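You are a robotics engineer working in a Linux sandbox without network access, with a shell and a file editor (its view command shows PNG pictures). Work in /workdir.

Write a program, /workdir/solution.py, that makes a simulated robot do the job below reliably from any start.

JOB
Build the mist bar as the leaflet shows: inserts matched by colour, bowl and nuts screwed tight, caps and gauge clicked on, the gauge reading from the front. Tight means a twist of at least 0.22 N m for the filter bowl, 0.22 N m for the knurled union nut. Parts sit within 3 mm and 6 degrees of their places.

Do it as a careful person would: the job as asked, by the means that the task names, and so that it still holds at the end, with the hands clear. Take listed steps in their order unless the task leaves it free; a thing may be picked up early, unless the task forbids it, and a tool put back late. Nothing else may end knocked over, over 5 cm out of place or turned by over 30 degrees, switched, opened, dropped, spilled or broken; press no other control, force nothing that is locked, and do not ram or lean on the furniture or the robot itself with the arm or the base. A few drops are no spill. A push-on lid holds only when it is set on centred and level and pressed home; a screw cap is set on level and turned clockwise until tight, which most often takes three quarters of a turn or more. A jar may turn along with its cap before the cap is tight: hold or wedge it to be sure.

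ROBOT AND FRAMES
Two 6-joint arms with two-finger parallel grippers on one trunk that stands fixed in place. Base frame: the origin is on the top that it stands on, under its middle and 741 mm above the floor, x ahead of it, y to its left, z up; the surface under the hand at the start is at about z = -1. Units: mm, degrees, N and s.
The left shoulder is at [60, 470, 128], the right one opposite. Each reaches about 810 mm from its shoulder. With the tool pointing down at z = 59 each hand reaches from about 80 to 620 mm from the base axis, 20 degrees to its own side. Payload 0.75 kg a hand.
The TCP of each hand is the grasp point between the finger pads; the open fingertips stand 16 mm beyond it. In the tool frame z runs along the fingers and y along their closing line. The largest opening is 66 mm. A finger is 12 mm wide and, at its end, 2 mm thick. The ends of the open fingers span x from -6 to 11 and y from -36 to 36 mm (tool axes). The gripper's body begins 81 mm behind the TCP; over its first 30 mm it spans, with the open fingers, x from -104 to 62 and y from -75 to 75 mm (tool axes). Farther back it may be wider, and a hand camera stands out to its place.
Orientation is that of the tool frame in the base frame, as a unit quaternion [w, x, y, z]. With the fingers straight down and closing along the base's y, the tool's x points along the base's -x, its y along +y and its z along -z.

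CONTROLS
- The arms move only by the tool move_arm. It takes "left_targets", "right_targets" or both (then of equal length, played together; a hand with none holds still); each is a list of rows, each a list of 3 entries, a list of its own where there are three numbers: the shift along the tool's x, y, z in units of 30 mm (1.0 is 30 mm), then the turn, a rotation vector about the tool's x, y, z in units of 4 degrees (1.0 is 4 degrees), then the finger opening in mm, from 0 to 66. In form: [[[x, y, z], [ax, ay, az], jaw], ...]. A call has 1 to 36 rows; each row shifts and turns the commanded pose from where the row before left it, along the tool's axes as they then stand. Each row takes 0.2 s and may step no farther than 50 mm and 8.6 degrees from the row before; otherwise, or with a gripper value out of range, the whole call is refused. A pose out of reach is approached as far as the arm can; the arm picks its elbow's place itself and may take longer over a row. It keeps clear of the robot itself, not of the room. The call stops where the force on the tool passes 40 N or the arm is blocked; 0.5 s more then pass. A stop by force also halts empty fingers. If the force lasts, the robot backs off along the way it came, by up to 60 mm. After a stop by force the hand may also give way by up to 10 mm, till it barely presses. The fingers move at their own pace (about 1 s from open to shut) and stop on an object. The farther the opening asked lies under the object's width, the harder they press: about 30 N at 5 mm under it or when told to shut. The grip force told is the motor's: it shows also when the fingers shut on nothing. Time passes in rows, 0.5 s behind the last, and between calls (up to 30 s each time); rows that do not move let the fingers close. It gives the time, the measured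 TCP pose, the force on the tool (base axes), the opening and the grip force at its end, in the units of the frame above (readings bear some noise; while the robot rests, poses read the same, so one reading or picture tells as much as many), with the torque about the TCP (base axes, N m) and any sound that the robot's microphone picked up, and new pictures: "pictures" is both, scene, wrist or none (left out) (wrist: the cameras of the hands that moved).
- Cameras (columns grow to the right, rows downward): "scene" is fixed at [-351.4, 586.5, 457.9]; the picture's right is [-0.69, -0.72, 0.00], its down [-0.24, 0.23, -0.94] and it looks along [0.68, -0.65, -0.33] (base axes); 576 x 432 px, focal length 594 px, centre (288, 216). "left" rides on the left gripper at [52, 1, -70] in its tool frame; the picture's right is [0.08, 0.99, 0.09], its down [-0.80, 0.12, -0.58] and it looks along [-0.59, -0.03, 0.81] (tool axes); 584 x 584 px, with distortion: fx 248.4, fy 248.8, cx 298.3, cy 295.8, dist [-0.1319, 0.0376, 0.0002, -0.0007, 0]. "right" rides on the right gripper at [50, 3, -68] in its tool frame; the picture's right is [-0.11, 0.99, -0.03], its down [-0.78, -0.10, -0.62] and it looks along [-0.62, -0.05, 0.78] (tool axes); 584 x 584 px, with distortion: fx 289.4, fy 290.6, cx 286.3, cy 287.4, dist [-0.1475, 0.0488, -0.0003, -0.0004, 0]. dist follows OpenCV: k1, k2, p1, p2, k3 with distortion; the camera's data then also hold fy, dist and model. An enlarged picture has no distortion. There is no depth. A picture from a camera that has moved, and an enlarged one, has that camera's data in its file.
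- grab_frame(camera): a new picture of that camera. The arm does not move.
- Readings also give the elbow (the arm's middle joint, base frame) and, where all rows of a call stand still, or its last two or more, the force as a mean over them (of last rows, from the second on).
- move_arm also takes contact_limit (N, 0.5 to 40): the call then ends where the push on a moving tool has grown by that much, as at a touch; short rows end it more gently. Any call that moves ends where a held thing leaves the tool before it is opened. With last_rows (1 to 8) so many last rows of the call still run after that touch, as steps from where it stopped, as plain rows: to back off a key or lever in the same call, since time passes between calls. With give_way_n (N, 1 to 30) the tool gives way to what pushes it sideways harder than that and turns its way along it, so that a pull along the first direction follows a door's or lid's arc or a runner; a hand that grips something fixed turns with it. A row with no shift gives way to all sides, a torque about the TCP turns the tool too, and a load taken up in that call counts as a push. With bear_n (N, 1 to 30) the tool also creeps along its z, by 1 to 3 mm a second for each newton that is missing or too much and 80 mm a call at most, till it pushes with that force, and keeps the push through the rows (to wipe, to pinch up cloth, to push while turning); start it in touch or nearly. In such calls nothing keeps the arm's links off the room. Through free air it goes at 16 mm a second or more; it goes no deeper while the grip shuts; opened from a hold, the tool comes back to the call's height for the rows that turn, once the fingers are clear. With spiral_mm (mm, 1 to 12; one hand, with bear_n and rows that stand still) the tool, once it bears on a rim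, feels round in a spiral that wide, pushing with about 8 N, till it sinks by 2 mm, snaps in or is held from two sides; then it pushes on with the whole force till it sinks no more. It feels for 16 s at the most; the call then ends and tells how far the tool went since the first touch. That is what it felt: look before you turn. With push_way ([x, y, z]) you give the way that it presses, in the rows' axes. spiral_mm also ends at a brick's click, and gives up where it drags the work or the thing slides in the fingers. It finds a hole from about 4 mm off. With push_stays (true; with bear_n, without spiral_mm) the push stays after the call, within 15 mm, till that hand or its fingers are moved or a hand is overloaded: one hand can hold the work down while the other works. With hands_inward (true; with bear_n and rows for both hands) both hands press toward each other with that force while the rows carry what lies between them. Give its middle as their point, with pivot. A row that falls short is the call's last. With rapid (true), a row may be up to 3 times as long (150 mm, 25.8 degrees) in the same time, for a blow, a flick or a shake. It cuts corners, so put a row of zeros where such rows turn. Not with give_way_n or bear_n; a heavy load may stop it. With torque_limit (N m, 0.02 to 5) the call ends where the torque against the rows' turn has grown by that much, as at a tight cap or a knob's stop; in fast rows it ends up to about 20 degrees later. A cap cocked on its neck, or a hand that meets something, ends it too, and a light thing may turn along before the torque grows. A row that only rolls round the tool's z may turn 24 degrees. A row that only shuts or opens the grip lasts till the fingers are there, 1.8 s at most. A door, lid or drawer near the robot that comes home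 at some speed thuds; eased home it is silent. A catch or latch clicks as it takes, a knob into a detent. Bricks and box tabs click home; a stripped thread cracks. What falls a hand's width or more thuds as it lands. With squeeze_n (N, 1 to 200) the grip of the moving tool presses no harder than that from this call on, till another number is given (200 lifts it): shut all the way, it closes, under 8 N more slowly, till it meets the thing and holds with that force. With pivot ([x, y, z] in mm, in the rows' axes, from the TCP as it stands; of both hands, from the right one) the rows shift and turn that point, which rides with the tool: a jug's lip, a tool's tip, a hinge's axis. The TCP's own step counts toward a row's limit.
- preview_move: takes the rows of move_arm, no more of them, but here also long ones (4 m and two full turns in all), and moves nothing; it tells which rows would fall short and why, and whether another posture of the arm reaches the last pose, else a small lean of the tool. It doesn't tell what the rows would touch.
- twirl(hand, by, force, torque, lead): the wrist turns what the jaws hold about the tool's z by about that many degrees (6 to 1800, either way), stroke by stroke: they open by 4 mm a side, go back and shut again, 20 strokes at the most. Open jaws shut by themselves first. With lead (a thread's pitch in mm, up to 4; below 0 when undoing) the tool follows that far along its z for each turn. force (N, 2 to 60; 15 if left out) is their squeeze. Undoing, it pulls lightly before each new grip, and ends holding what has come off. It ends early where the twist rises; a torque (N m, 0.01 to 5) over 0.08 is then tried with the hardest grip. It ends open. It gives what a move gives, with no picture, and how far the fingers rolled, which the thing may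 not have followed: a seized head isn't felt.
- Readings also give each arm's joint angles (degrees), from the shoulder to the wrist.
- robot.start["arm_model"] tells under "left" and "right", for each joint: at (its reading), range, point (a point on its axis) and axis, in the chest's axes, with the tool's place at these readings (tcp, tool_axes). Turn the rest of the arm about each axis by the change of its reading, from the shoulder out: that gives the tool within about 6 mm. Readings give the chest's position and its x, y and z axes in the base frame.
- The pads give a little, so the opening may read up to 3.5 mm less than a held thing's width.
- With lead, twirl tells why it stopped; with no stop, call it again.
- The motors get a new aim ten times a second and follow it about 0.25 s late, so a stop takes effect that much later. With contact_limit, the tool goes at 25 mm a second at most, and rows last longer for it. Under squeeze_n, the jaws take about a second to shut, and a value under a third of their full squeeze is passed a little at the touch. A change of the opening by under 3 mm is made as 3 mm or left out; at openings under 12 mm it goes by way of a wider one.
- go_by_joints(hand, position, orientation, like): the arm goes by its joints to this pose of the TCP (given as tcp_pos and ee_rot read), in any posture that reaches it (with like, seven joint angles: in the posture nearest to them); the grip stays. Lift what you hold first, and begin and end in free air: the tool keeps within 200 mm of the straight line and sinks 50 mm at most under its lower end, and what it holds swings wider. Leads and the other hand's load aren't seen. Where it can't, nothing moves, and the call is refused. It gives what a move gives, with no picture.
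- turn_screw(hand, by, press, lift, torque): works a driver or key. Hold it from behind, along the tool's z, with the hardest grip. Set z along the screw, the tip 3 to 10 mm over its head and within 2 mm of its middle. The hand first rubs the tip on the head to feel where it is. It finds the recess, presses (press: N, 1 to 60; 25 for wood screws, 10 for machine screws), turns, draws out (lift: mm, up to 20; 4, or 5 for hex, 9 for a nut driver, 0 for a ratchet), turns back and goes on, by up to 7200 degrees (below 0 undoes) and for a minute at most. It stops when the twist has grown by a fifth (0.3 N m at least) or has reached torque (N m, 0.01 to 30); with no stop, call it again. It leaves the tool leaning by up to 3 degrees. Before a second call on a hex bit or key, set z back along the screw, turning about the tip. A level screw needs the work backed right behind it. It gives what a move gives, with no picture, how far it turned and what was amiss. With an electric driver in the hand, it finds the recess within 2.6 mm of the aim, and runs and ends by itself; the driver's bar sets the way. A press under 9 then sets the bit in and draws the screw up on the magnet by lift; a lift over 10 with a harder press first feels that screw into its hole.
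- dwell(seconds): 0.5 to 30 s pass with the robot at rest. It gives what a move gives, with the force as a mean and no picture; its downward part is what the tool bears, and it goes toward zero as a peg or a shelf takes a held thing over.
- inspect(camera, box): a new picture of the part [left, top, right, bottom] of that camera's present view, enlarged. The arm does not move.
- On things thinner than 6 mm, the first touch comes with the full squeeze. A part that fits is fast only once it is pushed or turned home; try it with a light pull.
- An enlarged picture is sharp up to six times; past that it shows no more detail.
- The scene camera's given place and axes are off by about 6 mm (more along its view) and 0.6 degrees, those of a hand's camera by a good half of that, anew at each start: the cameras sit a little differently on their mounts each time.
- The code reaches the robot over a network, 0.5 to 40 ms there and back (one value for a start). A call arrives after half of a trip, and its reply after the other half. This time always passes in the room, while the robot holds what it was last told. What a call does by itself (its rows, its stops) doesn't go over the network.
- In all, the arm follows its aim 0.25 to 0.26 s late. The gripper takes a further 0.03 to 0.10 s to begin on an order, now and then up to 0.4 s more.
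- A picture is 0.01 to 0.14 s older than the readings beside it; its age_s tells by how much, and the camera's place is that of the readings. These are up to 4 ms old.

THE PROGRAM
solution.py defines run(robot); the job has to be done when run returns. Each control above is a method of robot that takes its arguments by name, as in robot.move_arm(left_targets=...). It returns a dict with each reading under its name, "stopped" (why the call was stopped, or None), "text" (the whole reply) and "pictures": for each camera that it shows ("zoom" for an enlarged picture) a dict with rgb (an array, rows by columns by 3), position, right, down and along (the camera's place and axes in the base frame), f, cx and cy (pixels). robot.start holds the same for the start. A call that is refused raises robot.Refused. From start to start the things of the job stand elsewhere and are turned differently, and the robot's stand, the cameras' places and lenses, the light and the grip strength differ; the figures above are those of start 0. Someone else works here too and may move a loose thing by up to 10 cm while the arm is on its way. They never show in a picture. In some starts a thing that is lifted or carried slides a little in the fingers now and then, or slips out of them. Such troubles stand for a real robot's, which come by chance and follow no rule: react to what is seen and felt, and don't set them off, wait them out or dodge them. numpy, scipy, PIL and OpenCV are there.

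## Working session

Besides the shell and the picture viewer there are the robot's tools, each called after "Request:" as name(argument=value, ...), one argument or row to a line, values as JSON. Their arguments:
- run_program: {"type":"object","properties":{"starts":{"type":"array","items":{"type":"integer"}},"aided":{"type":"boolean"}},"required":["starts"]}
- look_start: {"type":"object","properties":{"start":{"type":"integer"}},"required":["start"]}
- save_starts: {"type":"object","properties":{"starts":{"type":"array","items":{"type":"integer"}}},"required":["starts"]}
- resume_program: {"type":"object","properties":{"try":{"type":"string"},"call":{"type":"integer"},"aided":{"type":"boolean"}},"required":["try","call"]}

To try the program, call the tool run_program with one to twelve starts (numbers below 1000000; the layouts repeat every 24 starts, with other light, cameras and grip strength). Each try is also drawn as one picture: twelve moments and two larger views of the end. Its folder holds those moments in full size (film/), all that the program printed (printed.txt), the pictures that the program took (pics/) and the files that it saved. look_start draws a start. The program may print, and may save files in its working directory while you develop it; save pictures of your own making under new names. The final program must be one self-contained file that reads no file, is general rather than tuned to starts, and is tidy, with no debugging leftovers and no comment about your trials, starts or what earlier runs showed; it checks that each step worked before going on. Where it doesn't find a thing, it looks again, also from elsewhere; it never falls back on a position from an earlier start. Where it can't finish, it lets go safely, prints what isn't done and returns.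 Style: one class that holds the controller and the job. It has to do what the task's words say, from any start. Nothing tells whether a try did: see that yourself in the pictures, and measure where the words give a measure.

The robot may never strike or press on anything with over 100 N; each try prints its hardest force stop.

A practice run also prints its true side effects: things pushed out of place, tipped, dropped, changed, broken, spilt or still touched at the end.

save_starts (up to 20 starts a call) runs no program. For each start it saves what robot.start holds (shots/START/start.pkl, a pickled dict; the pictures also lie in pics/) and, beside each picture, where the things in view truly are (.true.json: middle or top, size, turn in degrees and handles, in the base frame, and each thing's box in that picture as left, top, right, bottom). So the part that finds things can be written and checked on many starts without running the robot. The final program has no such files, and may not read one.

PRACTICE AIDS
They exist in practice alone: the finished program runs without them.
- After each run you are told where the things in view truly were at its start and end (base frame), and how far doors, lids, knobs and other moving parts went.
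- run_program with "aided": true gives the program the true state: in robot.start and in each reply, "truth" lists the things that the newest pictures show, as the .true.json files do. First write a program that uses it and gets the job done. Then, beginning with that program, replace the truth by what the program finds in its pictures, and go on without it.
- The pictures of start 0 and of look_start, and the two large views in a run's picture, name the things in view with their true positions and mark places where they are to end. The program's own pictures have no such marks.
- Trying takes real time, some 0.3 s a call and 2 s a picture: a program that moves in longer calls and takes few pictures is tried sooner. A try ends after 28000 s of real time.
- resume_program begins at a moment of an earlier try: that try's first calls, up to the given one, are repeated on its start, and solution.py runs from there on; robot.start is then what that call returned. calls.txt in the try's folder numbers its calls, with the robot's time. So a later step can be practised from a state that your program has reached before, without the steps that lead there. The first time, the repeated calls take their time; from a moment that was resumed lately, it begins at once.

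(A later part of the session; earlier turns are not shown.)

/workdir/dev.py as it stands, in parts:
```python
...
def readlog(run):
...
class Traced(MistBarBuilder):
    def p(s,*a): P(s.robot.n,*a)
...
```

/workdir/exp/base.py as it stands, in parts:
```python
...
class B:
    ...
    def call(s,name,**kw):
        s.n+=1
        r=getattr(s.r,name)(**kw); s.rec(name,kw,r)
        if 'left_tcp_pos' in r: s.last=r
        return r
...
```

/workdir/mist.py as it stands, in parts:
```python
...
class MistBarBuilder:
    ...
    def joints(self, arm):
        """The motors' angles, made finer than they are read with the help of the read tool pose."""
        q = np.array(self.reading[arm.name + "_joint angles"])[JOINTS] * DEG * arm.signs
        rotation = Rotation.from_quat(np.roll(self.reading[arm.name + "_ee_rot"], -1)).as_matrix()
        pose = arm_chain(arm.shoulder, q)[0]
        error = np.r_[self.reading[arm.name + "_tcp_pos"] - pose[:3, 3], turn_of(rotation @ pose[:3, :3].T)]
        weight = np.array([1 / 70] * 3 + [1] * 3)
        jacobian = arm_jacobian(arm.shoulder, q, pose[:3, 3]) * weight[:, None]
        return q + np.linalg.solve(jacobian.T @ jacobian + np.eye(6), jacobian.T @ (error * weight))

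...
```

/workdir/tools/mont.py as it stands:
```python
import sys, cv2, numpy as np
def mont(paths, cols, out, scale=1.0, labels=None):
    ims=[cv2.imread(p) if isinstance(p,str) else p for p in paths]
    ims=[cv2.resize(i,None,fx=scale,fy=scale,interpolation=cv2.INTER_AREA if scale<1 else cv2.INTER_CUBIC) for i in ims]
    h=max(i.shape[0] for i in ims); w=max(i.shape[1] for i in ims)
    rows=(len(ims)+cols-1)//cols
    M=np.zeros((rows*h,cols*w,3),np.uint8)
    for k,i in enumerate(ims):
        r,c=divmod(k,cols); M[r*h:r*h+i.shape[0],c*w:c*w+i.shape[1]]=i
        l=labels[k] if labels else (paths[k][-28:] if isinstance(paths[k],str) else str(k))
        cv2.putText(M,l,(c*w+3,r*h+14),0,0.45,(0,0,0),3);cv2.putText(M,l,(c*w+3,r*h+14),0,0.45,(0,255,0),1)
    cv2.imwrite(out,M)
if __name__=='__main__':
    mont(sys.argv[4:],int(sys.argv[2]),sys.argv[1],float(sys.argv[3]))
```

```bash
cd /workdir && cat src/80_handle*
```

```text
    # ------------------------------------------------------------------ close looks

    def look(self, arm, things, margin):
        """An enlarged picture of things, with some room around them."""
        angles = np.arange(8) * np.pi / 4
        view = self.snap(arm, np.vstack([
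            carried(thing.pose, circle(self.radius(thing) + margin, level, angles)) for thing in things
            for level in (SHAPES[thing.kind][0][1] * self.scale - margin, self.height(thing) + margin)]))
        if arm.load and arm.load is not things[0]:
            view.held = [Record(kind=arm.load.kind, pose=view.tool @ arm.grip)]
        return view

    def neighbours(self, thing):
        """What stands near enough to hide some of a thing."""
        return [other for other in self.placed()
                if other is not thing and np.linalg.norm(other.pose[:2, 3] - thing.pose[:2, 3]) < 80]

    @staticmethod
    def sure(part):
        """The score from which a part counts as seen on the bar or in the hand, where a dark nut shows poorly."""
        return SURE - (0.1 if part.kind == "nut" else 0.02)

    def lose(self, part, why):
        """Forget a part's place, so that it is looked for again."""
        self.misses.append((part.kind, self.middle(part)))
        if part.neck:
            part.neck.parts = [other for other in part.neck.parts if other is not part]
        part.pose = part.neck = None
        raise RuntimeError(f"the {part.kind} {why}")

    def lose_load(self, arm):
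        part, arm.load = arm.load, None
        part.pose = self.tool(arm) @ arm.grip
        self.lose(part, "slipped out of the fingers")

    def colours(self, view, thing, points):
        """The colours at those of a thing's points that a view shows, and which these are."""
        points = carried(thing.pose, points * self.scale)
        seen = self.in_sight(view, points, [thing])
        column, row = project(view, points[seen]).round().astype(int).T
        return view.rgb[row, column].astype(float), seen

    def read_needle(self, view, gauge):
        """Turn a gauge's pose so that its x runs along the red needle. Returns whether the needle shows."""
        angles, radii = np.arange(360) * DEG, np.linspace(5, 12, 15)
        colours, seen = self.colours(view, gauge, circle(radii, 38, angles[:, None]).reshape(-1, 3))
        redness = np.zeros(len(seen))
        redness[seen] = colours[:, 0] - colours[:, 1]
        redness[seen] -= np.median(redness[seen]) if seen.any() else 0
        redness = redness.reshape(len(angles), -1).mean(1)
        if redness.max() < 12:
            return False
        weights = np.maximum(0, redness - redness.max() / 2) * (np.abs(wrapped(angles - angles[redness.argmax()])) < 0.4)
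        gauge.pose = gauge.pose @ frame(about_z(np.angle(weights @ np.exp(1j * angles))))
        return True

    def locate(self, arm, part):
        """Measure a loose part from close by, trying it both ways round."""
        view = self.look(arm, [part], 14)
        flipped = Record(kind=part.kind, pose=part.pose @ frame(about_y(np.pi), UP * self.height(part)))
        if abs(part.pose[2, 2]) < 0.1:
            middle = frame(origin=self.middle(part))
            flipped.pose = middle @ frame(about_z(np.pi)) @ inverse(middle) @ part.pose
        freedom, hiding = self.resting_freedom(part, (5, 5, 2), 0.12), self.neighbours(part)
        score = self.fit([part], [view], freedom, (10, 4, 1.5), hiding)
        if part.kind not in ("seal", "screen"):
            rival = self.fit([flipped], [view], freedom, (10, 4, 1.5), hiding)
            if rival > score + 0.03 * (part.pose[2, 2] > 0.9):
                part.pose, score = flipped.pose, rival
        if score < SURE:
            self.lose(part, "isn't where it was seen")
        if part.kind == "gauge":
            self.read_needle(view, part)

    def measure_grip(self, arm):
        """Measure how the held part sits between the fingers."""
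        part = arm.load
        for doubt in (1, 3):
            part.pose = self.tool(arm) @ arm.grip
            view = self.look(arm, [part], 4 * doubt)
            freedom = freedoms((1.5 * doubt, 0.7, 1.5 * doubt), (1.5 * DEG, 4 * DEG * doubt, 0), axes=view.tool)
            if self.fit([part], [view], freedom, (4 * doubt, 3, 1.2), self.neighbours(part)) > self.sure(part):
                if part.kind == "gauge":
                    self.read_needle(view, part)
                arm.grip = inverse(view.tool) @ part.pose
                return
        part.pose = self.tool(arm) @ arm.grip
        if self.opening(arm) < 2:
            self.lose_load(arm)
        raise RuntimeError(f"the {part.kind} can't be made out between the fingers")

    def measure_neck(self, arm, neck):
        """Measure a neck and what is on it from nearly straight above."""
        stack = [neck] + neck.parts
        view = self.look(arm, stack, 8)
        self.fit(stack, [view], freedoms((1.5, 1.5, 0.5)), (4, 1.5))
        for part in neck.parts:
            if part.kind == "riser":
                self.fit([part], [view], freedoms((0.6, 0.6, 0.3), (DEG, DEG, 0)), (3, 1.2), self.neighbours(part))

    def in_line(self, part, neck):
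        """Whether a part stands upright on its neck's axis, at least as low as where it meets it."""
        return (np.linalg.norm(self.middle(part)[:2] - neck.pose[:2, 3]) < 3 and part.pose[2, 2] > np.cos(6 * DEG)
                and self.level(part, neck) < HANDLING[part.kind].meets[-1] + 3)

    def level(self, part, neck):
        """The height of a part's foot over the bench, at nominal size."""
        return (part.pose[2, 3] - neck.pose[2, 3]) / self.scale

    def measure_fitted(self, arm, part, neck):
        """See that a part stands on its neck, and measure its level there."""
        self.set_jaw(arm, 2 * self.radius(part) + 16)
        view, hiding = self.look(arm, [part], 10), self.neighbours(part)
        if self.fit([part], [view], freedoms((0.7, 0.7, 2), (DEG, DEG, 0)), (6, 3, 1.2), hiding) < self.sure(part):
            self.lose(part, "isn't on its seat")
        if part.kind == "gauge":
            self.read_needle(view, part)
        if not self.in_line(part, neck):
            raise RuntimeError(f"the {part.kind} sits askew")
        if HANDLING[part.kind].tight:
            part.pose = shifted(neck.pose, UP * self.level(part, neck) * self.scale)
            self.fit([part], [view], freedoms((0.15, 0.4, 3), axes=view.tool), (4, 1.5), hiding)
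        return self.level(part, neck)

    # ------------------------------------------------------------------ handling

    def press(self, arm, goal, force, depth=np.inf, beyond=3.0):
        """Lower the tool to a pose or a little beyond it, pushing harder as it meets resistance: gently at first,
        and with up to a force over the last part of the way. Returns the way left and whether something clicked."""
        q = self.motors_for(arm, goal)
        give = arm_jacobian(arm.shoulder, q, goal[:3, 3])[2] / STIFFNESS
        downward = (self.motors_for(arm, shifted(goal, -3 * UP)) - q) / (0.08 * DEG)
        lead = np.clip(np.clip(arm.aim - self.joints(arm), -DRAG, DRAG) + DRAG * downward, -DRAG, DRAG)
        push, stalls, clicked, left = 0.0, 0, False, self.tool(arm)[2, 3] - goal[2, 3]
        for _ in range(40):
            lead += 0.4 * (self.motors_for(arm, shifted(goal, UP * left)) - self.joints(arm))
            aim = self.motors_for(arm, shifted(goal, UP * (left - np.clip(left + 1, 0, 3)))) + lead - give * push
            stopped = self.play(arm, [(arm.aim + aim) / 2, aim])
            clicked = "snap" in str(self.reading.get("heard"))
            before, left = left, self.tool(arm)[2, 3] - goal[2, 3]
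            stalls = stalls + 1 if before - left < 0.8 else 0
            most = force if left < depth else min(force, GENTLE)
            held_up = stalls >= 2 and (self.push_on(arm) > most + 4 or push > most + 10)
            if stopped or clicked or held_up or left < -beyond or self.push_on(arm) > 32:
                break
            push += (3 if most <= GENTLE else 4.5) if stalls else -min(push, 2.0) * (before - left > 4)
        self.play(arm, list(np.linspace(arm.aim, self.joints(arm), 3)))
        return left, clicked

    def reach_down(self, arm, tool, rise):
        """Come down onto a tool pose from some way above it."""
        self.glide(arm, self.backed(tool, rise))
        self.settle(arm, self.backed(tool, rise), across=1.5, along=4)
        self.glide(arm, tool, 7)
        self.settle(arm, tool, (0, 0, 12), across=0.8, along=1.0, tries=5)
        if np.linalg.norm(self.tool(arm)[:3, 3] - tool[:3, 3]) > 3:
            raise RuntimeError("the fingers are held up on their way down")

    def close_on(self, arm, part):
        arm.jaw = 0.0
        self.play(arm, [arm.aim], squeeze_n=HANDLING[part.kind].squeeze)
        if not max(1.5, self.width(part) - 4.5) < self.opening(arm) < self.width(part) + 2.5:
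            raise RuntimeError(f"the fingers didn't close on the {part.kind}")

    def let_go(self, arm, rise):
        """Open the fingers a little and lift them off what they held."""
        if arm.load:
            arm.load.pose, arm.load = self.tool(arm) @ arm.grip, None
        if arm.jaw == 0:
            self.set_jaw(arm, max(14.0, self.opening(arm) + 9))
        self.rise(arm, rise)

    def rise(self, arm, distance):
        """Lift the tool, as far as the arm reaches."""
        tool = self.tool(arm)
        path = self.line(arm, tool, self.backed(tool, distance), 8) if distance > 3 else []
        self.follow(arm, [q for q in path if self.in_range(q, -4 * DEG)])
        self.correct_aim(arm)

    def approach(self, part, neck):
        """Bring a hand over a loose part and locate it from there. Returns the move that is to be made with it."""
        for _ in range(4):
            move, before = self.plan_move(part, neck), part.pose
            move.arm.jaw = min(66.0, self.width(part) + 30)
            self.travel(move.arm, self.backed(before @ inverse(move.grip), 55))
            self.locate(move.arm, part)
            change = inverse(before) @ part.pose
            if np.linalg.norm(change[:3, 3]) < 6 and np.linalg.norm(turn_of(change)) < 8 * DEG:
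                return move
        raise RuntimeError(f"the {part.kind} doesn't keep still")

    def pick(self, part, move):
        arm, tool = move.arm, part.pose @ inverse(move.grip)
        jaws = np.minimum(66, self.width(part) + np.array([9] if part.kind == "seal" else [22, 14, 8]))
        q, obstacles = self.motors_for(arm, tool), self.obstacles(but=part)
        rooms = np.array([self.clearance(arm, q, jaw, obstacles) for jaw in jaws])
        self.set_jaw(arm, jaws[np.argmax(rooms >= min(2.0, rooms.max()))])
        self.reach_down(arm, tool, 12 if part.kind in ("seal", "insert") else 24)
        self.close_on(arm, part)
        arm.load, arm.grip = part, inverse(self.tool(arm)) @ part.pose
        arm.grip[1, 3] = move.grip[1, 3]
        self.rise(arm, 45)
        self.measure_grip(arm)

    def carrying(self, arm, goal):
        """The tool pose that brings the held part to a pose."""
        return goal @ inverse(arm.grip)

    def set_down(self, arm, goal):
        """Put the held part down on the bench."""
        self.travel(arm, shifted(self.carrying(arm, goal), 35 * UP))
        self.measure_grip(arm)
        tool = self.carrying(arm, goal)
        self.glide(arm, shifted(tool, 6 * UP), 8)
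        self.settle(arm, shifted(tool, 6 * UP), arm.grip[:3, 3], across=2, along=2)
        self.press(arm, tool, GENTLE)
        self.let_go(arm, 50)

    def over_neck(self, arm, neck, goal, level):
        """The tool pose that holds the part's foot at a nominal height on the axis of what stands on a neck."""
        guide = next((part for part in neck.parts if part.kind == "riser" and level > 90), neck).pose
        height = neck.pose[2, 3] + level * self.scale
        return self.carrying(arm, frame(goal[:3, :3], np.r_[carried(guide, UP * (height - guide[2, 3]))[:2], height]))

    def pass_onto(self, arm, neck, goal, meet):
        """Lower the held part over the edge that it meets at some height, feeling around if it catches there.
        From the last such edge it goes on to its seat. Returns whether it clicked."""
        part = arm.load
        how = HANDLING[part.kind]
        end = SEAL_RELEASE if part.kind == "seal" else how.seat if meet == how.meets[-1] else meet - 7
        force, beyond = (how.push, 3.0) if end == how.seat else (GENTLE, -1.0)
        for nudge in NUDGES:
            hover = shifted(self.over_neck(arm, neck, goal, meet + 3.5), nudge)
            self.glide(arm, hover, 6)
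            self.settle(arm, hover, arm.grip[:3, 3], across=1.2, along=2)
            self.measure_grip(arm)
            self.settle(arm, shifted(self.over_neck(arm, neck, goal, meet + 3.5), nudge), arm.grip[:3, 3], across=0.45)
            low = shifted(self.over_neck(arm, neck, goal, end), nudge)
            left, clicked = self.press(arm, low, force, meet - end - 3, beyond)
            if clicked or left < max(3.0, meet - end - 4) or part.kind == "seal":
                return clicked
        raise RuntimeError(f"the {part.kind} catches on its way down")

    def press_home(self, arm, part, seat):
        """Press on a part's top with the fingertips. Returns whether it clicked."""
        how, rotation = HANDLING[part.kind], self.tool(arm)[:3, :3]
        top = seat[:3, 3] + UP * self.height(part)
        tool = frame(rotation, top - rotation @ (4, 0, 16))
        above = shifted(tool, UP * (max(0.0, part.pose[2, 3] - seat[2, 3]) + 5))
        self.glide(arm, shifted(above, 8 * UP), 8)
        self.set_jaw(arm, max(3.0, how.pad * self.scale))
        self.glide(arm, above, 5)
        self.settle(arm, above, (4, 0, 16), across=0.6)
        left, clicked = self.press(arm, tool, 24 if how.push > 8 else 10)
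        part.pose[2, 3] = seat[2, 3] + left
        self.rise(arm, 30)
        return clicked

    def mount(self, arm, neck, goal):
        """Set the held part on its neck and push it down. Returns whether it clicked."""
        part = arm.load
        how = HANDLING[part.kind]
        top = max(self.level(thing, neck) + self.height(thing) / self.scale for thing in [neck] + neck.parts)
        hover = self.over_neck(arm, neck, goal, top + 22)
        self.travel(arm, shifted(hover, -35 * unit(hover[:3, 0] * (1, 1, 0))))
        self.measure_neck(arm, neck)
        self.measure_grip(arm)
        self.glide(arm, self.over_neck(arm, neck, goal, top + 12))
        self.settle(arm, self.over_neck(arm, neck, goal, top + 10), arm.grip[:3, 3], across=1.5, along=4)
        clicked = [self.pass_onto(arm, neck, goal, meet) for meet in how.meets][-1]
        self.let_go(arm, self.height(part) - how.pinch + 18)
        return clicked

    def send_home(self, arm, part, neck, clicked):
        """Look at a part on its neck, and press on it till it is down on its seat."""
        for tries_left in (2, 1, 0):
            proud = self.measure_fitted(arm, part, neck) - HANDLING[part.kind].seat
            if clicked or proud < 2.0 and (part.kind not in CLICKING or not tries_left):
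                return
            if tries_left:
                clicked = self.press_home(arm, part, self.seat_of(part, neck))
        raise RuntimeError(f"the {part.kind} doesn't go home")

    def twist_on(self, arm):
        """The torque with which the held part resists a clockwise turn."""
        return self.reading[arm.name + "_wrist_torque"][2]

    def tighten(self, arm, axis, drag):
        """Turn on in small steps till the twist is well beyond tight. Returns the highest twist felt beyond the drag."""
        start, lead = self.tool(arm), arm.aim - self.joints(arm)
        pivot, twist, angle, turned, step = frame(origin=axis), 0.0, 0.0, 0.0, 1.2 * DEG
        for _ in range(24):
            angle += step
            q = self.motors_for(arm, pivot @ frame(about_z(-angle)) @ inverse(pivot) @ start)
            if not self.in_range(q, -4 * DEG) or self.play(arm, [q + lead] * 3):
                break
            twist = max(twist, self.twist_on(arm) - drag)
            if twist > 1.7 * TIGHT_TORQUE or angle > 10 * DEG and twist < 0.6 * TIGHT_TORQUE:
                break
            before, turned = turned, -turn_of(self.tool(arm) @ inverse(start))[2]
            step = np.clip(0.6 * DEG + turned - before, 0.7 * DEG, 3 * DEG)
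        self.play(arm, [self.joints(arm) + lead] * 2)
        return twist

    def screw(self, arm, part, neck):
        """Turn a part that rests on its thread clockwise, stroke by stroke, till it is tight."""
        how = HANDLING[part.kind]
        level = np.clip(self.level(part, neck), how.tight, how.seat)
        part.pose = shifted(neck.pose, UP * level * self.scale)
        top = max(thing.pose[2, 3] + self.height(thing) for thing in neck.parts + [part]) + 32
        self.rise(arm, top - self.tool(arm)[2, 3])
        arm, tilt, (first, last) = self.plan_strokes(part, arm)

        def holding(spin, sunk=0.0):
            return shifted(part.pose, -UP * sunk) @ inverse(self.grip_on(part, tilt, spin, 0))

        arm.jaw = self.width(part) + 8
        self.travel(arm, self.raised(holding(first), top))
        self.reach_down(arm, holding(first), 24)
        spins, twist = np.linspace(first, last, int((first - last) / (7 * DEG)) + 2), 0.0
        sinking, drags = (first - spins) / (2 * np.pi) * PITCH, [0.05]
        for _ in range(int(6 * PITCH / sinking[-1]) + 3):
            self.close_on(arm, part)
            before = self.tool(arm)
            stroke = [self.motors_for(arm, holding(spin, sunk)) for spin, sunk in zip(spins, sinking)]
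            if self.follow(arm, stroke[1:], torque_limit=0.2) or self.twist_on(arm) > np.median(drags) + 0.15:
                twist = self.tighten(arm, part.pose[:3, 3], np.median(drags))
            else:
                drags.append(self.twist_on(arm))
            turned = -turn_of(self.tool(arm) @ inverse(before))[2] % (2 * np.pi)
            turned -= 2 * np.pi * (turned > 1.9 * np.pi)
            self.set_jaw(arm, self.width(part) + 8)
            self.correct_aim(arm)
            if twist > 1.5 * TIGHT_TORQUE:
                break
            level = max(how.tight, level - turned / (2 * np.pi) * PITCH)
            part.pose = shifted(neck.pose, UP * level * self.scale)
            back = np.linspace(first - turned, first, int(abs(turned) / (7 * DEG)) + 2)
            self.follow(arm, [self.motors_for(arm, holding(spin)) for spin in back])
            self.settle(arm, holding(first), (0, 0, 12), across=0.8, along=1.0, tries=4)
        self.rise(arm, 28)
        proud = min(level + 1, self.measure_fitted(arm, part, neck)) - how.tight
        self.rise(arm, top - self.tool(arm)[2, 3])
        if twist < 1.5 * TIGHT_TORQUE or proud > 2.5:
            raise RuntimeError(f"the {part.kind} didn't screw down tight")
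```

```bash
cd /workdir && cat dev.py tools/sum.py tools/ed.py tools/pics.py build.sh
```

```text
"""development wrapper: logging, state saving, offline replay"""
import os
os.environ['OPENBLAS_NUM_THREADS']='1'; os.environ['OMP_NUM_THREADS']='1'
import pickle, time, glob, json, sys
from mist import *
np.set_printoptions(precision=2,suppress=True,linewidth=200)
_out=[None]
def P(*a):
    if _out[0] is None: _out[0]=open('out.txt','w')
    print(*a,file=_out[0]); _out[0].flush()
class Logged:
    def __init__(s,robot):
        s._r=robot; s.start=robot.start; s.Refused=robot.Refused; s.f=open('log.pkl','wb'); s.n=0; s.rec('start',{},robot.start)
    def rec(s,name,kw,r):
        d={k:v for k,v in r.items() if k!='pictures'}
        d['pictures']={c:{k:v for k,v in p.items() if k!='rgb'} for c,p in r.get('pictures',{}).items()}
        pickle.dump((s.n,name,kw,d),s.f); s.f.flush()
    def __getattr__(s,name):
        def f(**kw):
            s.n+=1
            try: r=getattr(s._r,name)(**kw)
            except s.Refused as e:
                s.rec(name,kw,{'refused':str(e)}); raise
            s.rec(name,kw,r); return r
        return f
def readlog(run):
    L=[];f=open(run+'/log.pkl','rb')
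    while True:
        try: L.append(pickle.load(f))
        except Exception: break
    cnt={}
    for n,name,kw,r in L:
        for c,p in r.get('pictures',{}).items():
            if c not in cnt: cnt[c]=iter(sorted(glob.glob(f'{run}/pics/*_{c}.png'),key=lambda x:int(os.path.basename(x).split('_')[0])))
            p['file']=next(cnt[c],None)
    return L
class Diverged(BaseException): pass
class Replay:
    class Refused(Exception): pass
    def __init__(s,run,strict=False):
        s.L=readlog(run); s.n=0; s.start=s.load(s.L[0][3]); s.strict=strict
    def load(s,r):
        r=dict(r); r['pictures']={c:dict(p,rgb=cv2.imread(p['file'])[:,:,::-1]) for c,p in r['pictures'].items()}; return r
    def __getattr__(s,name):
        def f(**kw):
            s.n+=1
            if s.n>=len(s.L) or s.L[s.n][1]!=name: raise Diverged(s.n)
            if 'refused' in s.L[s.n][3]: raise s.Refused(s.L[s.n][3]['refused'])
            return s.load(s.L[s.n][3])
        return f
def truth(start):
    T={}
    for c in('scene','left','right'):
        for t in json.load(open(f'/workdir/shots/{start%24}/pics/000_{c}.true.json'))['things']: T[t['name'],tuple(t['centre'])]=t
    return list(T.values())
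def save_state(b,path,views=False):
    d={k:v for k,v in b.__dict__.items() if k not in('robot','reading') and not callable(v)}
    if not views: d['survey_views']=[]; d['matches']={}
    pickle.dump(d,open(path,'wb'))
def load_state(b,path): b.__dict__.update(pickle.load(open(path,'rb')))
def extra(r): return {k:v for k,v in r.items() if not k.startswith(('left_','right_','chest','left joints','right joints')) and k not in('text','pictures','truth','clock') and v is not None}
def resumed(robot,state,cls=None):
    b=(cls or MistBarBuilder).__new__(cls or MistBarBuilder); b.robot=Logged(robot); b.dice=np.random.default_rng(0).standard_normal((2000,7)); load_state(b,state)
    b.call('dwell',seconds=0.5)
    for a in b.arms.values(): b.correct_aim(a)
    return b
def cube(c,r): return np.array(c)+np.array([[1,0,0],[-1,0,0],[0,1,0],[0,-1,0],[0,0,1],[0,0,-1]])*r*1.2
def F(v,d=1): return ','.join(f'{x:.{d}f}' for x in np.ravel(v))
class Traced(MistBarBuilder):
    def p(s,*a): P(s.robot.n,*a)
    def fit(s,things,views,freedom,reaches=(6.,2.),hiding=()):
        who=sys._getframe(1).f_code.co_name; t=things[0]; m=s.middle(t); ax=t.pose[:3,2].copy()
        sc=super().fit(things,views,freedom,reaches,hiding)
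        if who not in('take_stock','find_bar','weigh'):
            v=views[-1]; R=v.tool[:3,:3]
            s.p(' ',who.replace('measure_',''),t.kind,f'{sc:.2f} d',F((s.middle(t)-m)@R),'r',F(np.cross(ax,t.pose[:3,2])@R[:,:2]/DEG),'at',F(t.pose[:3,3]))
            sys.path.insert(0,'/workdir/tools'); from draw import draw
            os.makedirs('fits',exist_ok=True); k=0
            while os.path.exists(f'fits/{s.robot.n}_{k}.jpg'): k+=1
            cv2.imwrite(f'fits/{s.robot.n}_{k}.jpg',draw(s,v,things,hiding,size=300,margin=1.5))
        return sc
    def call(s,control,**kw):
        r=super().call(control,**kw)
        if r.get('stopped') or r.get('heard'): s.p('  !',str(r.get('stopped'))[:90],r.get('heard'))
        if s.trail is not None: s.trail.append(s.watch())
        return r
    trail=None
    def press(s,arm,goal,*a):
        s.watch=lambda:f'{s.tool(arm)[2,3]-goal[2,3]:.1f}/{s.push_on(arm):.0f}'; s.trail=[s.watch()]
        try: return super().press(arm,goal,*a)
        finally: s.p('  press',' '.join(s.trail),'xy',F(s.tool(arm)[:2,3]-goal[:2,3])); s.trail=None
    def tighten(s,arm,*a):
        q=s.joints(arm)[5]; s.watch=lambda:f'{(s.joints(arm)[5]-q)/DEG:.0f}/{s.twist_on(arm):.2f}'; s.trail=[s.watch()]
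        try: return super().tighten(arm,*a)
        finally: s.p('  tighten',' '.join(s.trail),'o',s.opening(arm)); s.trail=None
    def settle(s,arm,goal,point=(0,0,0),**kw):
        ok=super().settle(arm,goal,point,**kw)
        if not ok: s.p('  unsettled',sys._getframe(1).f_code.co_name,F(carried(s.tool(arm),point)-carried(goal,point)),F(turn_of(s.tool(arm)@inverse(goal))/DEG),'F',F(s.reading[arm.name+'_force'],0))
        return ok
    def close_on(s,arm,part,*a):
        try: return super().close_on(arm,part,*a)
        finally:
            if sys._getframe(1).f_code.co_name=='pick': s.p('  shut',f'{s.opening(arm)-s.width(part):.1f}',s.reading[arm.name+'_gripper_force'])
    def plan_move(s,part,neck):
        t=time.process_time(); m=super().plan_move(part,neck)
        s.p('  plan',m.arm.name,f'{wrapped(np.arctan2(m.grip[0,2],m.grip[2,2])-np.pi)/DEG:.0f}','' if m.last else F(m.goal[:3,3],0),f'{time.process_time()-t:.0f}s'); return m
    def read_needle(s,view,g):
        a=g.pose[:3,0].copy(); ok=super().read_needle(view,g); s.p('  needle',ok,f'{np.cross(a,g.pose[:3,0])[2]/DEG:.1f} off {np.cross(s.seat_of(g,s.necks[1])[:3,0],g.pose[:3,0])[2]/DEG:.1f}'); return ok
    def plan_strokes(s,*a):
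        r=super().plan_strokes(*a); s.p('  strokes',r[0].name,r[1],F(r[2]/DEG,0)); return r
    def take_stock(s,views):
        parts=s.parts; miss=[p for p in parts if p.pose is None]; super().take_stock(views)
        s.p('stock',len(miss),'missing',[p.kind for p in parts if p.pose is None],[f'{p.kind} {F(s.middle(p),0)} t{np.arccos(p.pose[2,2].clip(-1,1))/DEG:.0f}' for p in miss if p.pose is not None and (len(miss)<16 or p.pose[2,2]<.9)])
    def survey(s):
        super().survey(); s.p('survey scale',f'{s.scale:.3f} table {s.table:.1f} necks',F(s.necks[0].pose[:3,3]),F(s.necks[4].pose[:3,3]),[k.tone for k in s.necks[2:]],f'{time.time()-s.t0:.0f}s')
    def do_step(s,kind,neck):
        save_state(s,f's{s.robot.n}.pkl'); s.p('STEP',kind,[k is neck for k in s.necks].index(True),f'{time.time()-s.t0:.0f}s')
        try: return super().do_step(kind,neck)
        except Exception as e:
            s.p('SETBACK',repr(e)); s.fails+=1
            if s.fails>s.patience: raise Halt()
            raise
class Halt(BaseException): pass
def go(robot,resume=None,patience=99,prep=None):
    if not resume: b=Traced(Logged(robot))
    else:
        b=Traced.__new__(Traced); b.robot=Logged(robot); b.reading=robot.start
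        load_state(b,f'/workdir/runs/{resume[0]}/s{resume[1]}.pkl'); b.robot.n=resume[1]; b.survey=lambda:None
    b.t0=time.time(); b.patience=patience; b.fails=0
    if prep: prep(b)
    try: b.build()
    except Halt: pass
    finally: b.p('END',len(b.steps_left()) if b.necks else '-',f'{time.time()-b.t0:.0f}s clock',b.reading['clock']); save_state(b,'end.pkl')
import sys,re,glob
import numpy as np
for run in [r for a in sys.argv[1:] for r in sorted(glob.glob(f'/workdir/runs/{a}' if '_' in a else f'/workdir/runs/{a}_*'))]:
    L=open(run+'/out.txt').read().splitlines(); o=[]; prev=None; steps=[]
    for l in L:
        w=l.split(); n,k=w[0],w[1]
        if k=='STEP': steps.append([w[2][:3]+w[3],int(n),0]); continue
        cur=steps[-1][0] if steps else ''
        if k=='press': steps[-1][2]+=1
        elif k in('locate','grip','neck','fitted','confirm'):
            if k=='locate' and prev==(n,k): continue
            d=np.array(w[5].split(','),float); r=np.array(w[7].split(','),float)
            if k=='confirm': o.append(f'{n} conf {w[2]} {w[3]}')
            elif float(w[3])<.3 or abs(d).max()>2.5 or abs(r).max()>3: o.append(f'{n} {k} {w[2][:3]} {w[3]} d{w[5]} r{w[7]}')
        elif k=='unsettled':
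            if np.abs(np.array(w[3].split(','),float)/(1,1,2)).max()>1.3: o.append(f'{n} uns {w[2]} {w[3]}')
        elif k=='tighten': o.append(f'{n} T {cur} '+' '.join(w[2:][-4:-3]))
        elif k=='!':
            if 'torque grew' not in l: o.append(f'{n} '+('snap' if l.endswith('None snap') else ' '.join(w[2:])[:90]))
        elif k=='SETBACK': o.append(f'\n   {n} SETBACK {cur} '+l.split('(',1)[1][:90])
        elif k=='stock': o.append(l[:150].replace("missing [] ",""))
        elif k=='survey': o.append('scale '+w[3])
        elif k=='END': o.append(l)
        prev=(n,k)
    print('==',run.split('/')[-1],' '.join(f'{s}@{n}'+(f'x{p}' if p>dict(sea=2,bow=3,nut=3).get(s[:3],1) else '') for s,n,p in steps)); print('  ','; '.join(o))
import subprocess
def sub(p,*prs):
    p='/workdir/'+p if '/' in p or p.endswith('.py') else __import__('glob').glob(f'/workdir/src/{p}*')[0]; s=open(p).read()
    for a,b in prs:
        assert a in s,(p,a); s=s.replace(a,b)
    open(p,'w').write(s); subprocess.run('/workdir/build.sh')
def method(name,text):
    import glob,re
    for p in glob.glob('/workdir/src/*.py'):
        s=open(p).read(); m=re.search(r'(    @staticmethod\n)?    def '+name+r'\(.*?(?=\n    def |\n    @|\n    # ---|\n\ndef |\Z)',s,re.S)
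        if m: open(p,'w').write(s[:m.start()]+text.strip('\n')+'\n'+s[m.end():]); subprocess.run('/workdir/build.sh'); return
    raise KeyError(name)
import sys; sys.path.insert(0,'/workdir'); sys.path.insert(0,'/workdir/tools')
from dev import *
from mont import mont
run='/workdir/runs/'+sys.argv[1]; size=int(sys.argv[2]); L=readlog(run); off=0
if os.path.exists(run+'/out.txt') and 'survey' not in open(run+'/out.txt').read(): off=0
files={n:r['pictures']['zoom']['file'] for n,_,_,r in L if 'zoom' in r.get('pictures',{})}
ims=[];lab=[]
for a in sys.argv[3:]:
    lo,hi=(map(int,a.strip('f').split('-')) if '-' in a else [int(a.strip('f'))]*2)
    for n in range(lo,hi+1):
        for f in (sorted(glob.glob(f'{run}/fits/{n}_*.jpg')) if a.endswith('f') else [files[n]] if n in files else []):
            im=cv2.imread(f); im=im if a.endswith('f') else im[::-1,::-1]; ims.append(cv2.resize(im,None,fx=size/max(im.shape),fy=size/max(im.shape),interpolation=cv2.INTER_AREA)); lab.append(str(n))
mont(ims,min(len(ims),max(1,1300//size)),'/workdir/viz/m.png',1,lab)
#!/bin/sh
cd /workdir; cat src/[0-9]*.py > mist.py
```

```bash
cd /workdir && python - <<'E'
import re
s=open('tools/sum.py').read()
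s=s.replace("if k=='confirm': o.append(f'{n} conf {w[2]} {w[3]}')","if k=='confirm':\n                if prev==(n,k) and float(w[3])>.3: o.append(f'{n} conf {w[2]} {w[3]}')")
s=s.replace("elif k=='stock': o.append(l[:150].replace(\"missing [] \",\"\"))","elif k=='stock':\n            if not l.endswith(' []') or not steps: o.append(l[:120].replace(\"missing [] \",\"\"))")
open('tools/sum.py','w').write(s)
E
sed -n '/^4[0-9][0-9] /p' runs/034_start1/out.txt | cut -c1-170 | head -50; grep -n STEP runs/034_start1/out.txt | head -20
```

```text
404   press 15.3/0 13.9/3 11.6/11 11.6/9 11.5/9 11.9/-4 xy -0.0,1.4
407   grip insert 0.51 d 0.1,-0.1,-0.4 r -0.0,0.1 at 413.4,62.8,67.1
413   press 17.3/-4 16.5/3 16.3/-1 12.0/3 12.0/2 11.9/11 12.7/-4 xy -0.1,0.1
416   grip insert 0.52 d 0.0,-0.1,-0.0 r 0.2,0.0 at 412.4,64.9,65.6
426   unsettled pass_onto -0.6,0.3,-0.3 0.0,0.1,0.1 F -1,-0,-5
435   press 15.6/-5 14.7/-1 14.4/2 12.0/2 11.6/3 10.1/10 10.0/11 9.9/4 9.8/9 10.0/0 xy -1.4,0.6
438   grip insert 0.52 d -0.4,-0.1,-0.2 r 0.0,0.3 at 412.5,61.5,65.5
442   press 15.7/-2 11.6/4 11.5/13 11.0/16 11.2/-3 xy -1.1,1.0
444   grip insert 0.52 d -0.3,-0.0,-0.3 r -0.0,1.0 at 410.6,62.7,66.4
454   press 15.4/2 3.0/2 -1.1/7 -1.1/4 -1.1/-3 -1.2/5 -2.6/18 -2.9/14 -4.9/20 -4.5/-3 xy -0.5,0.4
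458   fitted insert 0.54 d 1.2,0.2,-4.2 r -0.0,-0.3 at 409.9,64.2,49.3
458 SETBACK RuntimeError('the insert sits askew')
459 STEP insert 3 540s
459   plan left 0  0s
461   locate insert 0.60 d -0.1,-0.0,-0.2 r 0.0,0.0 at 410.0,64.1,49.5
461   locate insert 0.39 d -0.5,-0.0,3.0 r 0.0,0.0 at 410.1,64.1,75.9
470   shut -1.0 20.8
472   grip insert 0.51 d -0.5,0.5,0.4 r 0.0,-1.9 at 409.8,64.7,91.9
474   neck port 0.54 d 2.0,-0.8,0.5 r 0.0,0.0 at 410.6,63.9,-5.1
475   grip insert 0.53 d 0.1,0.1,-0.5 r 0.1,0.1 at 427.5,48.7,101.2
480   grip insert 0.53 d -0.1,-0.2,0.1 r 0.1,0.1 at 410.2,62.6,66.6
490   unsettled pass_onto 0.0,-0.1,3.0 -0.1,0.2,0.0 F -6,7,-5
496   press 18.9/-5 14.7/3 11.4/4 11.3/0 10.9/0 10.4/7 11.1/-0 xy -1.0,1.0
499   grip insert 0.52 d -0.2,0.0,-0.0 r 0.1,0.2 at 410.1,64.5,64.4
3:61 STEP seal 0 124s
16:134 STEP screen 0 187s
32:196 STEP bowl 0 262s
60:326 STEP insert 2 431s
72:368 STEP insert 3 471s
95:459 STEP insert 3 540s
109:514 STEP insert 4 580s
122:562 STEP riser 2 616s
134:599 STEP riser 3 649s
145:640 STEP riser 4 690s
157:689 STEP nut 2 727s
202:892 STEP nut 2 937s
205:899 STEP nut 2 968s
207:899 STEP nut 2 990s
```

```bash
cd /workdir && sed -n '60,82p;104,210p' runs/034_start1/out.txt | cut -c1-150; python tools/pics.py 034_start1 320 383-386f 474f 458f
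```

```text
326 STEP insert 2 431s
326   plan left 10  1s
329   locate insert 0.54 d -0.1,-0.3,-0.5 r 0.0,0.0 at 432.3,360.0,4.2
329   locate insert 0.43 d 0.1,-0.3,2.3 r 0.0,0.0 at 432.5,359.9,30.9
337   shut -1.3 21.1
339   grip insert 0.51 d -0.0,0.5,-0.3 r -0.1,-0.5 at 431.2,361.4,46.9
341   neck port 0.47 d -0.4,-0.0,1.1 r 0.0,0.0 at 412.7,-1.2,-5.6
342   grip insert 0.50 d -0.2,-0.1,1.2 r 0.2,0.4 at 421.0,-5.6,88.6
348   grip insert 0.50 d -0.1,-0.2,-0.2 r 0.2,0.1 at 413.1,-0.6,63.9
358   unsettled pass_onto -0.9,0.6,-1.3 0.4,0.1,-0.3 F 3,-4,2
364   press 14.5/2 10.1/3 3.0/5 0.1/13 0.0/14 -0.1/14 0.1/-1 xy -0.1,0.5
368   fitted insert 0.55 d 0.4,-0.1,-0.4 r -0.0,-0.7 at 412.4,-0.6,49.2
368 STEP insert 3 471s
368   plan left 0  0s
370   locate insert 0.49 d 1.3,0.7,-0.9 r 0.0,0.0 at 422.5,235.3,4.4
370   locate insert 0.33 d 1.2,0.7,1.9 r 0.0,0.0 at 422.6,235.3,31.2
377   shut -1.0 20.8
379   grip insert 0.56 d -0.0,0.5,-1.0 r -0.1,-0.6 at 421.6,235.4,48.2
381   neck port 0.55 d -2.5,0.9,0.1 r 0.0,0.0 at 412.7,63.1,-4.7
382   grip insert 0.54 d -0.1,-0.2,-0.2 r 0.3,0.3 at 434.3,46.5,95.1
389   grip insert 0.52 d -0.1,-0.4,-0.1 r 0.1,-0.6 at 412.7,62.7,66.0
393   press 16.4/3 12.0/-3 12.0/3 11.6/9 11.7/1 xy -0.1,0.2
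395   grip insert 0.51 d -0.2,-0.1,-0.1 r 0.2,0.1 at 412.1,63.5,63.9
490   unsettled pass_onto 0.0,-0.1,3.0 -0.1,0.2,0.0 F -6,7,-5
496   press 18.9/-5 14.7/3 11.4/4 11.3/0 10.9/0 10.4/7 11.1/-0 xy -1.0,1.0
499   grip insert 0.52 d -0.2,0.0,-0.0 r 0.1,0.2 at 410.1,64.5,64.4
510   press 15.2/-2 11.6/2 11.2/9 11.2/-3 9.3/-2 7.7/-0 5.5/3 -0.4/5 -0.4/11 -0.6/13 -0.2/-3 xy -0.6,0.4
514   fitted insert 0.57 d -0.0,0.0,-0.3 r 0.1,-0.3 at 410.2,64.2,49.4
514 STEP insert 4 580s
514   plan left 0  0s
516   locate insert 0.54 d 1.1,0.7,-0.6 r 0.0,0.0 at 426.8,298.3,4.6
516   locate insert 0.39 d 0.6,0.8,3.0 r 0.0,0.0 at 427.3,298.2,30.6
525   unsettled reach_down 1.1,-0.8,0.5 -0.1,-0.2,0.1 F 1,-0,-2
526   shut -1.0 21.2
528   grip insert 0.50 d -0.2,0.6,-0.5 r -0.2,-0.7 at 427.8,298.8,48.1
530   neck port 0.55 d 0.2,0.2,0.8 r 0.0,0.0 at 408.0,129.2,-5.4
531   grip insert 0.49 d -0.2,-0.2,0.4 r 0.2,0.3 at 435.4,105.5,93.2
536   grip insert 0.48 d -0.1,0.0,0.0 r 0.1,0.3 at 408.7,129.6,65.9
546   unsettled pass_onto -0.1,-0.5,0.4 -0.1,-0.0,0.0 F -2,1,2
558   press 16.3/2 15.8/3 13.5/3 9.9/-0 9.1/4 6.8/3 5.7/4 4.2/5 4.1/5 -0.2/6 -0.4/14 -0.5/14 0.3/-4 xy 0.0,0.3
562   fitted insert 0.51 d 0.1,0.0,-0.3 r 0.1,-0.6 at 408.1,129.5,49.6
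562 STEP riser 2 616s
562   plan left 10  1s
564   locate riser 0.65 d 0.1,-0.2,-0.8 r 0.0,0.0 at 530.4,178.4,-5.6
564   locate riser 0.37 d 1.9,-0.2,4.0 r 0.0,0.0 at 529.7,178.9,63.2
573   unsettled reach_down -0.5,0.3,-1.4 -0.0,0.3,0.2 F 6,-4,-2
574   shut -1.3 23.0
576   grip riser 0.51 d -0.3,0.6,0.4 r 0.1,0.0 at 529.0,179.6,34.1
578   neck port 0.48 d -1.0,-0.2,-0.8 r 0.0,0.0 at 413.1,-2.0,-4.6
579   grip riser 0.49 d -0.2,-0.4,-0.2 r 0.1,0.2 at 414.6,-4.5,111.4
582   grip riser 0.50 d -0.1,-0.3,0.2 r 0.2,0.2 at 412.5,-1.4,81.0
595   press 18.0/3 13.7/-2 13.6/-2 14.0/2 13.3/-2 15.0/-0 11.2/-4 7.2/3 -1.1/11 -1.1/11 -1.2/8 -1.7/12 -1.5/5 xy -0.2,-0.2
599   fitted riser 0.57 d 0.3,-0.2,-2.4 r 0.1,0.2 at 412.4,-1.9,64.8
599 STEP riser 3 649s
599   plan left -20  1s
601   locate riser 0.54 d 1.1,-0.5,-1.1 r 0.0,0.0 at 223.8,132.4,-5.1
601   locate riser 0.18 d 3.2,2.2,-0.8 r 0.0,0.0 at 220.4,132.5,69.0
606   shut -1.3 23.5
608   grip riser 0.53 d -0.0,0.5,0.3 r 0.8,0.1 at 222.1,134.0,37.5
610   neck port 0.36 d 0.0,0.5,-0.1 r 0.0,0.0 at 411.0,63.4,-5.0
611   grip riser 0.46 d -0.2,-0.6,-0.3 r 0.2,0.1 at 382.2,42.5,91.0
614   grip riser 0.45 d 0.1,-0.5,-0.2 r 0.2,0.1 at 410.5,62.8,83.7
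636   press 17.5/-4 13.2/3 9.3/2 8.1/3 6.1/3 5.8/3 -0.1/7 1.2/2 0.0/9 -0.1/12 -0.1/10 -0.2/8 -0.3/17 1.8/-3 xy 0.1,0.0
640   fitted riser 0.54 d -0.5,-0.6,1.4 r 0.1,0.1 at 410.7,63.9,63.9
640 STEP riser 4 690s
640   plan left 0  0s
642   locate riser 0.65 d 0.2,-0.2,-0.8 r 0.0,0.0 at 518.2,225.1,-5.6
642   locate riser 0.34 d 0.4,-0.1,4.2 r 0.0,0.0 at 517.8,225.2,63.3
652   shut -1.3 23.8
654   grip riser 0.49 d 0.0,0.2,0.7 r 0.6,-0.0 at 518.1,226.5,38.4
656   neck port 0.37 d 0.4,-0.1,0.1 r 0.0,0.0 at 407.7,129.4,-5.5
657   grip riser 0.49 d -0.1,-0.1,-0.5 r 0.1,0.2 at 434.7,106.5,106.9
664   grip riser 0.47 d -0.1,-0.2,-0.3 r -0.0,0.0 at 406.9,129.3,80.0
674   unsettled pass_onto -0.3,0.8,0.2 0.3,0.0,0.1 F 0,1,-4
685   press 18.6/-4 14.0/-1 13.5/4 8.8/4 6.8/3 5.4/4 2.5/3 -0.0/4 -0.1/0 -0.3/6 -0.4/17 1.6/-3 xy 0.5,0.5
689   fitted riser 0.56 d 0.1,-0.6,0.4 r 0.2,-0.1 at 407.7,129.6,64.3
689 STEP nut 2 727s
689   plan left -20  1s
691   locate nut 0.55 d 0.9,0.2,-0.8 r 0.0,0.0 at 314.3,244.1,4.8
691   locate nut 0.21 d 2.8,0.0,-4.0 r 0.0,0.0 at 313.5,244.4,29.5
699   unsettled reach_down -0.4,1.6,0.1 0.2,-0.0,-0.0 F -2,2,1
700   shut -0.0 33.0
702   grip nut 0.58 d -0.3,0.3,0.4 r 0.4,-0.5 at 314.1,244.8,47.8
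704   neck port 0.43 d -0.0,0.3,0.3 r 0.0,0.0 at 413.1,-2.3,-4.9
704   neck riser 0.54 d -0.1,-0.1,-0.0 r 0.1,-0.1 at 412.4,-2.1,64.5
705   grip nut 0.46 d -0.4,-0.1,-0.2 r 0.1,-0.2 at 379.4,5.0,149.9
711   grip nut 0.38 d -0.2,-0.7,-0.7 r 0.4,0.3 at 411.9,-0.4,141.6
722   press 11.1/3 4.0/4 -4.6/3 -4.7/-1 xy -0.6,-0.0
725   grip nut 0.37 d 0.6,-0.5,-0.9 r 0.1,-0.4 at 412.0,-1.8,116.6
738   press 10.0/1 6.9/-1 6.9/1 5.4/1 5.1/1 4.8/1 1.4/0 -1.2/1 -2.6/-2 xy -0.3,1.5
741   grip nut 0.41 d 1.2,-0.5,-4.5 r -0.6,-0.5 at 412.3,-2.3,75.0
752   press 12.2/-2 10.6/3 8.3/3 6.9/3 5.5/3 5.4/7 5.3/4 5.2/12 5.8/-1 xy 0.6,0.4
756   grip nut 0.45 d -0.7,-0.8,0.2 r 0.4,1.4 at 413.0,-1.8,69.8
768   press 12.5/-3 10.6/-2 8.6/1 5.7/-1 5.6/3 4.4/13 4.4/14 4.4/6 4.3/12 4.6/4 xy 0.5,0.8
770   grip nut 0.36 d 0.1,0.2,-1.9 r 0.4,-0.9 at 414.0,-2.6,71.9
775   press 11.2/-1 6.2/8 6.0/8 5.9/9 6.1/-2 xy 0.3,0.4
778   grip nut 0.42 d -0.2,-0.5,-2.4 r -0.3,-0.2 at 411.3,0.4,73.3
786   press 12.4/1 11.1/2 8.0/1 8.0/2 7.9/10 8.0/-0 xy 0.0,0.1
797   unsettled pass_onto 0.4,1.8,-3.6 0.9,0.1,-0.2 F 1,4,-4
798   grip nut 0.42 d 0.7,-0.6,-0.8 r -0.7,0.4 at 413.5,-1.1,68.0
801   ! stopped in row 1 (left hand): the force on the tool passed its limit at 40 N (the readings None
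808   unsettled pass_onto 1.0,1.8,-2.7 0.6,0.0,0.4 F 4,5,-9
813   press 9.5/-9 9.2/7 9.1/6 9.1/3 9.0/11 9.3/-9 xy 1.0,1.6
822   ! stopped in row 1 (left hand): the force on the tool passed its limit at 40 N (the readings None
824   unsettled pass_onto 2.2,1.0,-2.3 0.0,-0.0,0.3 F 6,-4,-8
825   grip nut 0.44 d -0.6,-0.3,-0.3 r 0.3,0.0 at 413.0,-0.8,68.2
832   ! stopped in row 1 (left hand): the force on the tool passed its limit at 40 N (the readings None
835   unsettled pass_onto 2.1,1.0,-2.3 0.1,-0.1,0.2 F 10,-10,-3
840   press 9.8/-3 9.5/9 9.5/3 9.4/6 9.0/8 9.3/-8 xy 2.0,1.1
851   grip nut 0.41 d -0.9,-0.1,1.9 r 0.0,0.5 at 413.1,-0.8,66.5
861   ! stopped in row 1 (left hand): the force on the tool passed its limit at 40 N (the readings None
861   unsettled pass_onto -2.2,-0.5,1.3 0.2,0.3,0.1 F 2,-3,1
864   press 13.4/1 13.3/11 13.0/13 13.2/3 xy -2.4,-0.4
867   ! stopped in row 1 (left hand): the force on the tool passed its limit at 40 N (the readings None
875   unsettled pass_onto 4.7,0.7,-0.7 -0.3,-0.4,-0.1 F 4,2,3
876   grip nut 0.37 d -4.1,-1.1,1.3 r -2.3,-3.6 at 414.9,-1.6,67.3
885   ! stopped in row 1 (left hand): the force on the tool passed its limit at 40 N (the readings None
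886   unsettled pass_onto 1.4,2.6,-2.9 0.4,0.1,0.2 F 3,-4,-4
889   press 9.3/-4 9.0/8 8.9/9 9.1/-6 xy 1.3,2.6
889 SETBACK RuntimeError('the nut catches on its way down')
890   ! stopped in row 6 (left hand): the held thing left the tool; the commanded pose is now the  None
892 STEP nut 2 937s
899 stock 1 missing [] ['nut 378,103,2 t90']
899 SETBACK RuntimeError('no hand can take the nut where it is')
899 STEP nut 2 968s
899 SETBACK RuntimeError('no hand can take the nut where it is')
899 STEP nut 2 990s
899 SETBACK RuntimeError('no hand can take the nut where it is')
899 END 7 1008s clock 1096.0
```

View /workdir/viz/m.png

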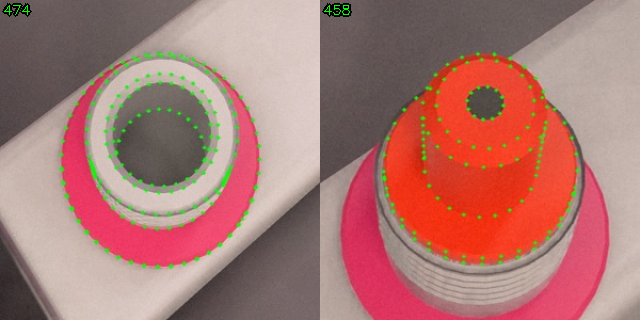

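```bash
cd /workdir && cat > /tmp/a.py <<'E'
import sys; sys.path.insert(0,'/workdir')
from dev import *
import collections
for run in sorted(glob.glob('runs/034_*')):
    L=readlog(run); D=[]
    for i,(n,name,kw,r) in enumerate(L):
        if name=='inspect' and n>60 and 'clock' in L[i-1][3]:
            h=kw['camera']; p=L[i-1][3]
            d=np.linalg.norm(np.subtract(r[h+'_tcp_pos'],p[h+'_tcp_pos']))
            D.append((round(d,2),n,r['pictures']['zoom'].get('age_s'),round(r['clock']-p['clock'],2)))
    print(run,len(D),sorted(D)[::-1][:6])
L=readlog('runs/034_start1')
for n in (379,380,381,382,473,474,475):
    r=L[n][3]; print(n,L[n][1],r['clock'],r['left_tcp_pos'],r['left_joint angles'],r['left_force'])
E
python /tmp/a.py; python tools/pics.py 034_start1 400 381f 474f 381
```

```text
Traceback (most recent call last):
  File "/tmp/a.py", line 9, in <module>
    d=np.linalg.norm(np.subtract(r[h+'_tcp_pos'],p[h+'_tcp_pos']))
                                 ~^^^^^^^^^^^^^^
KeyError: 'left_tcp_pos'
```

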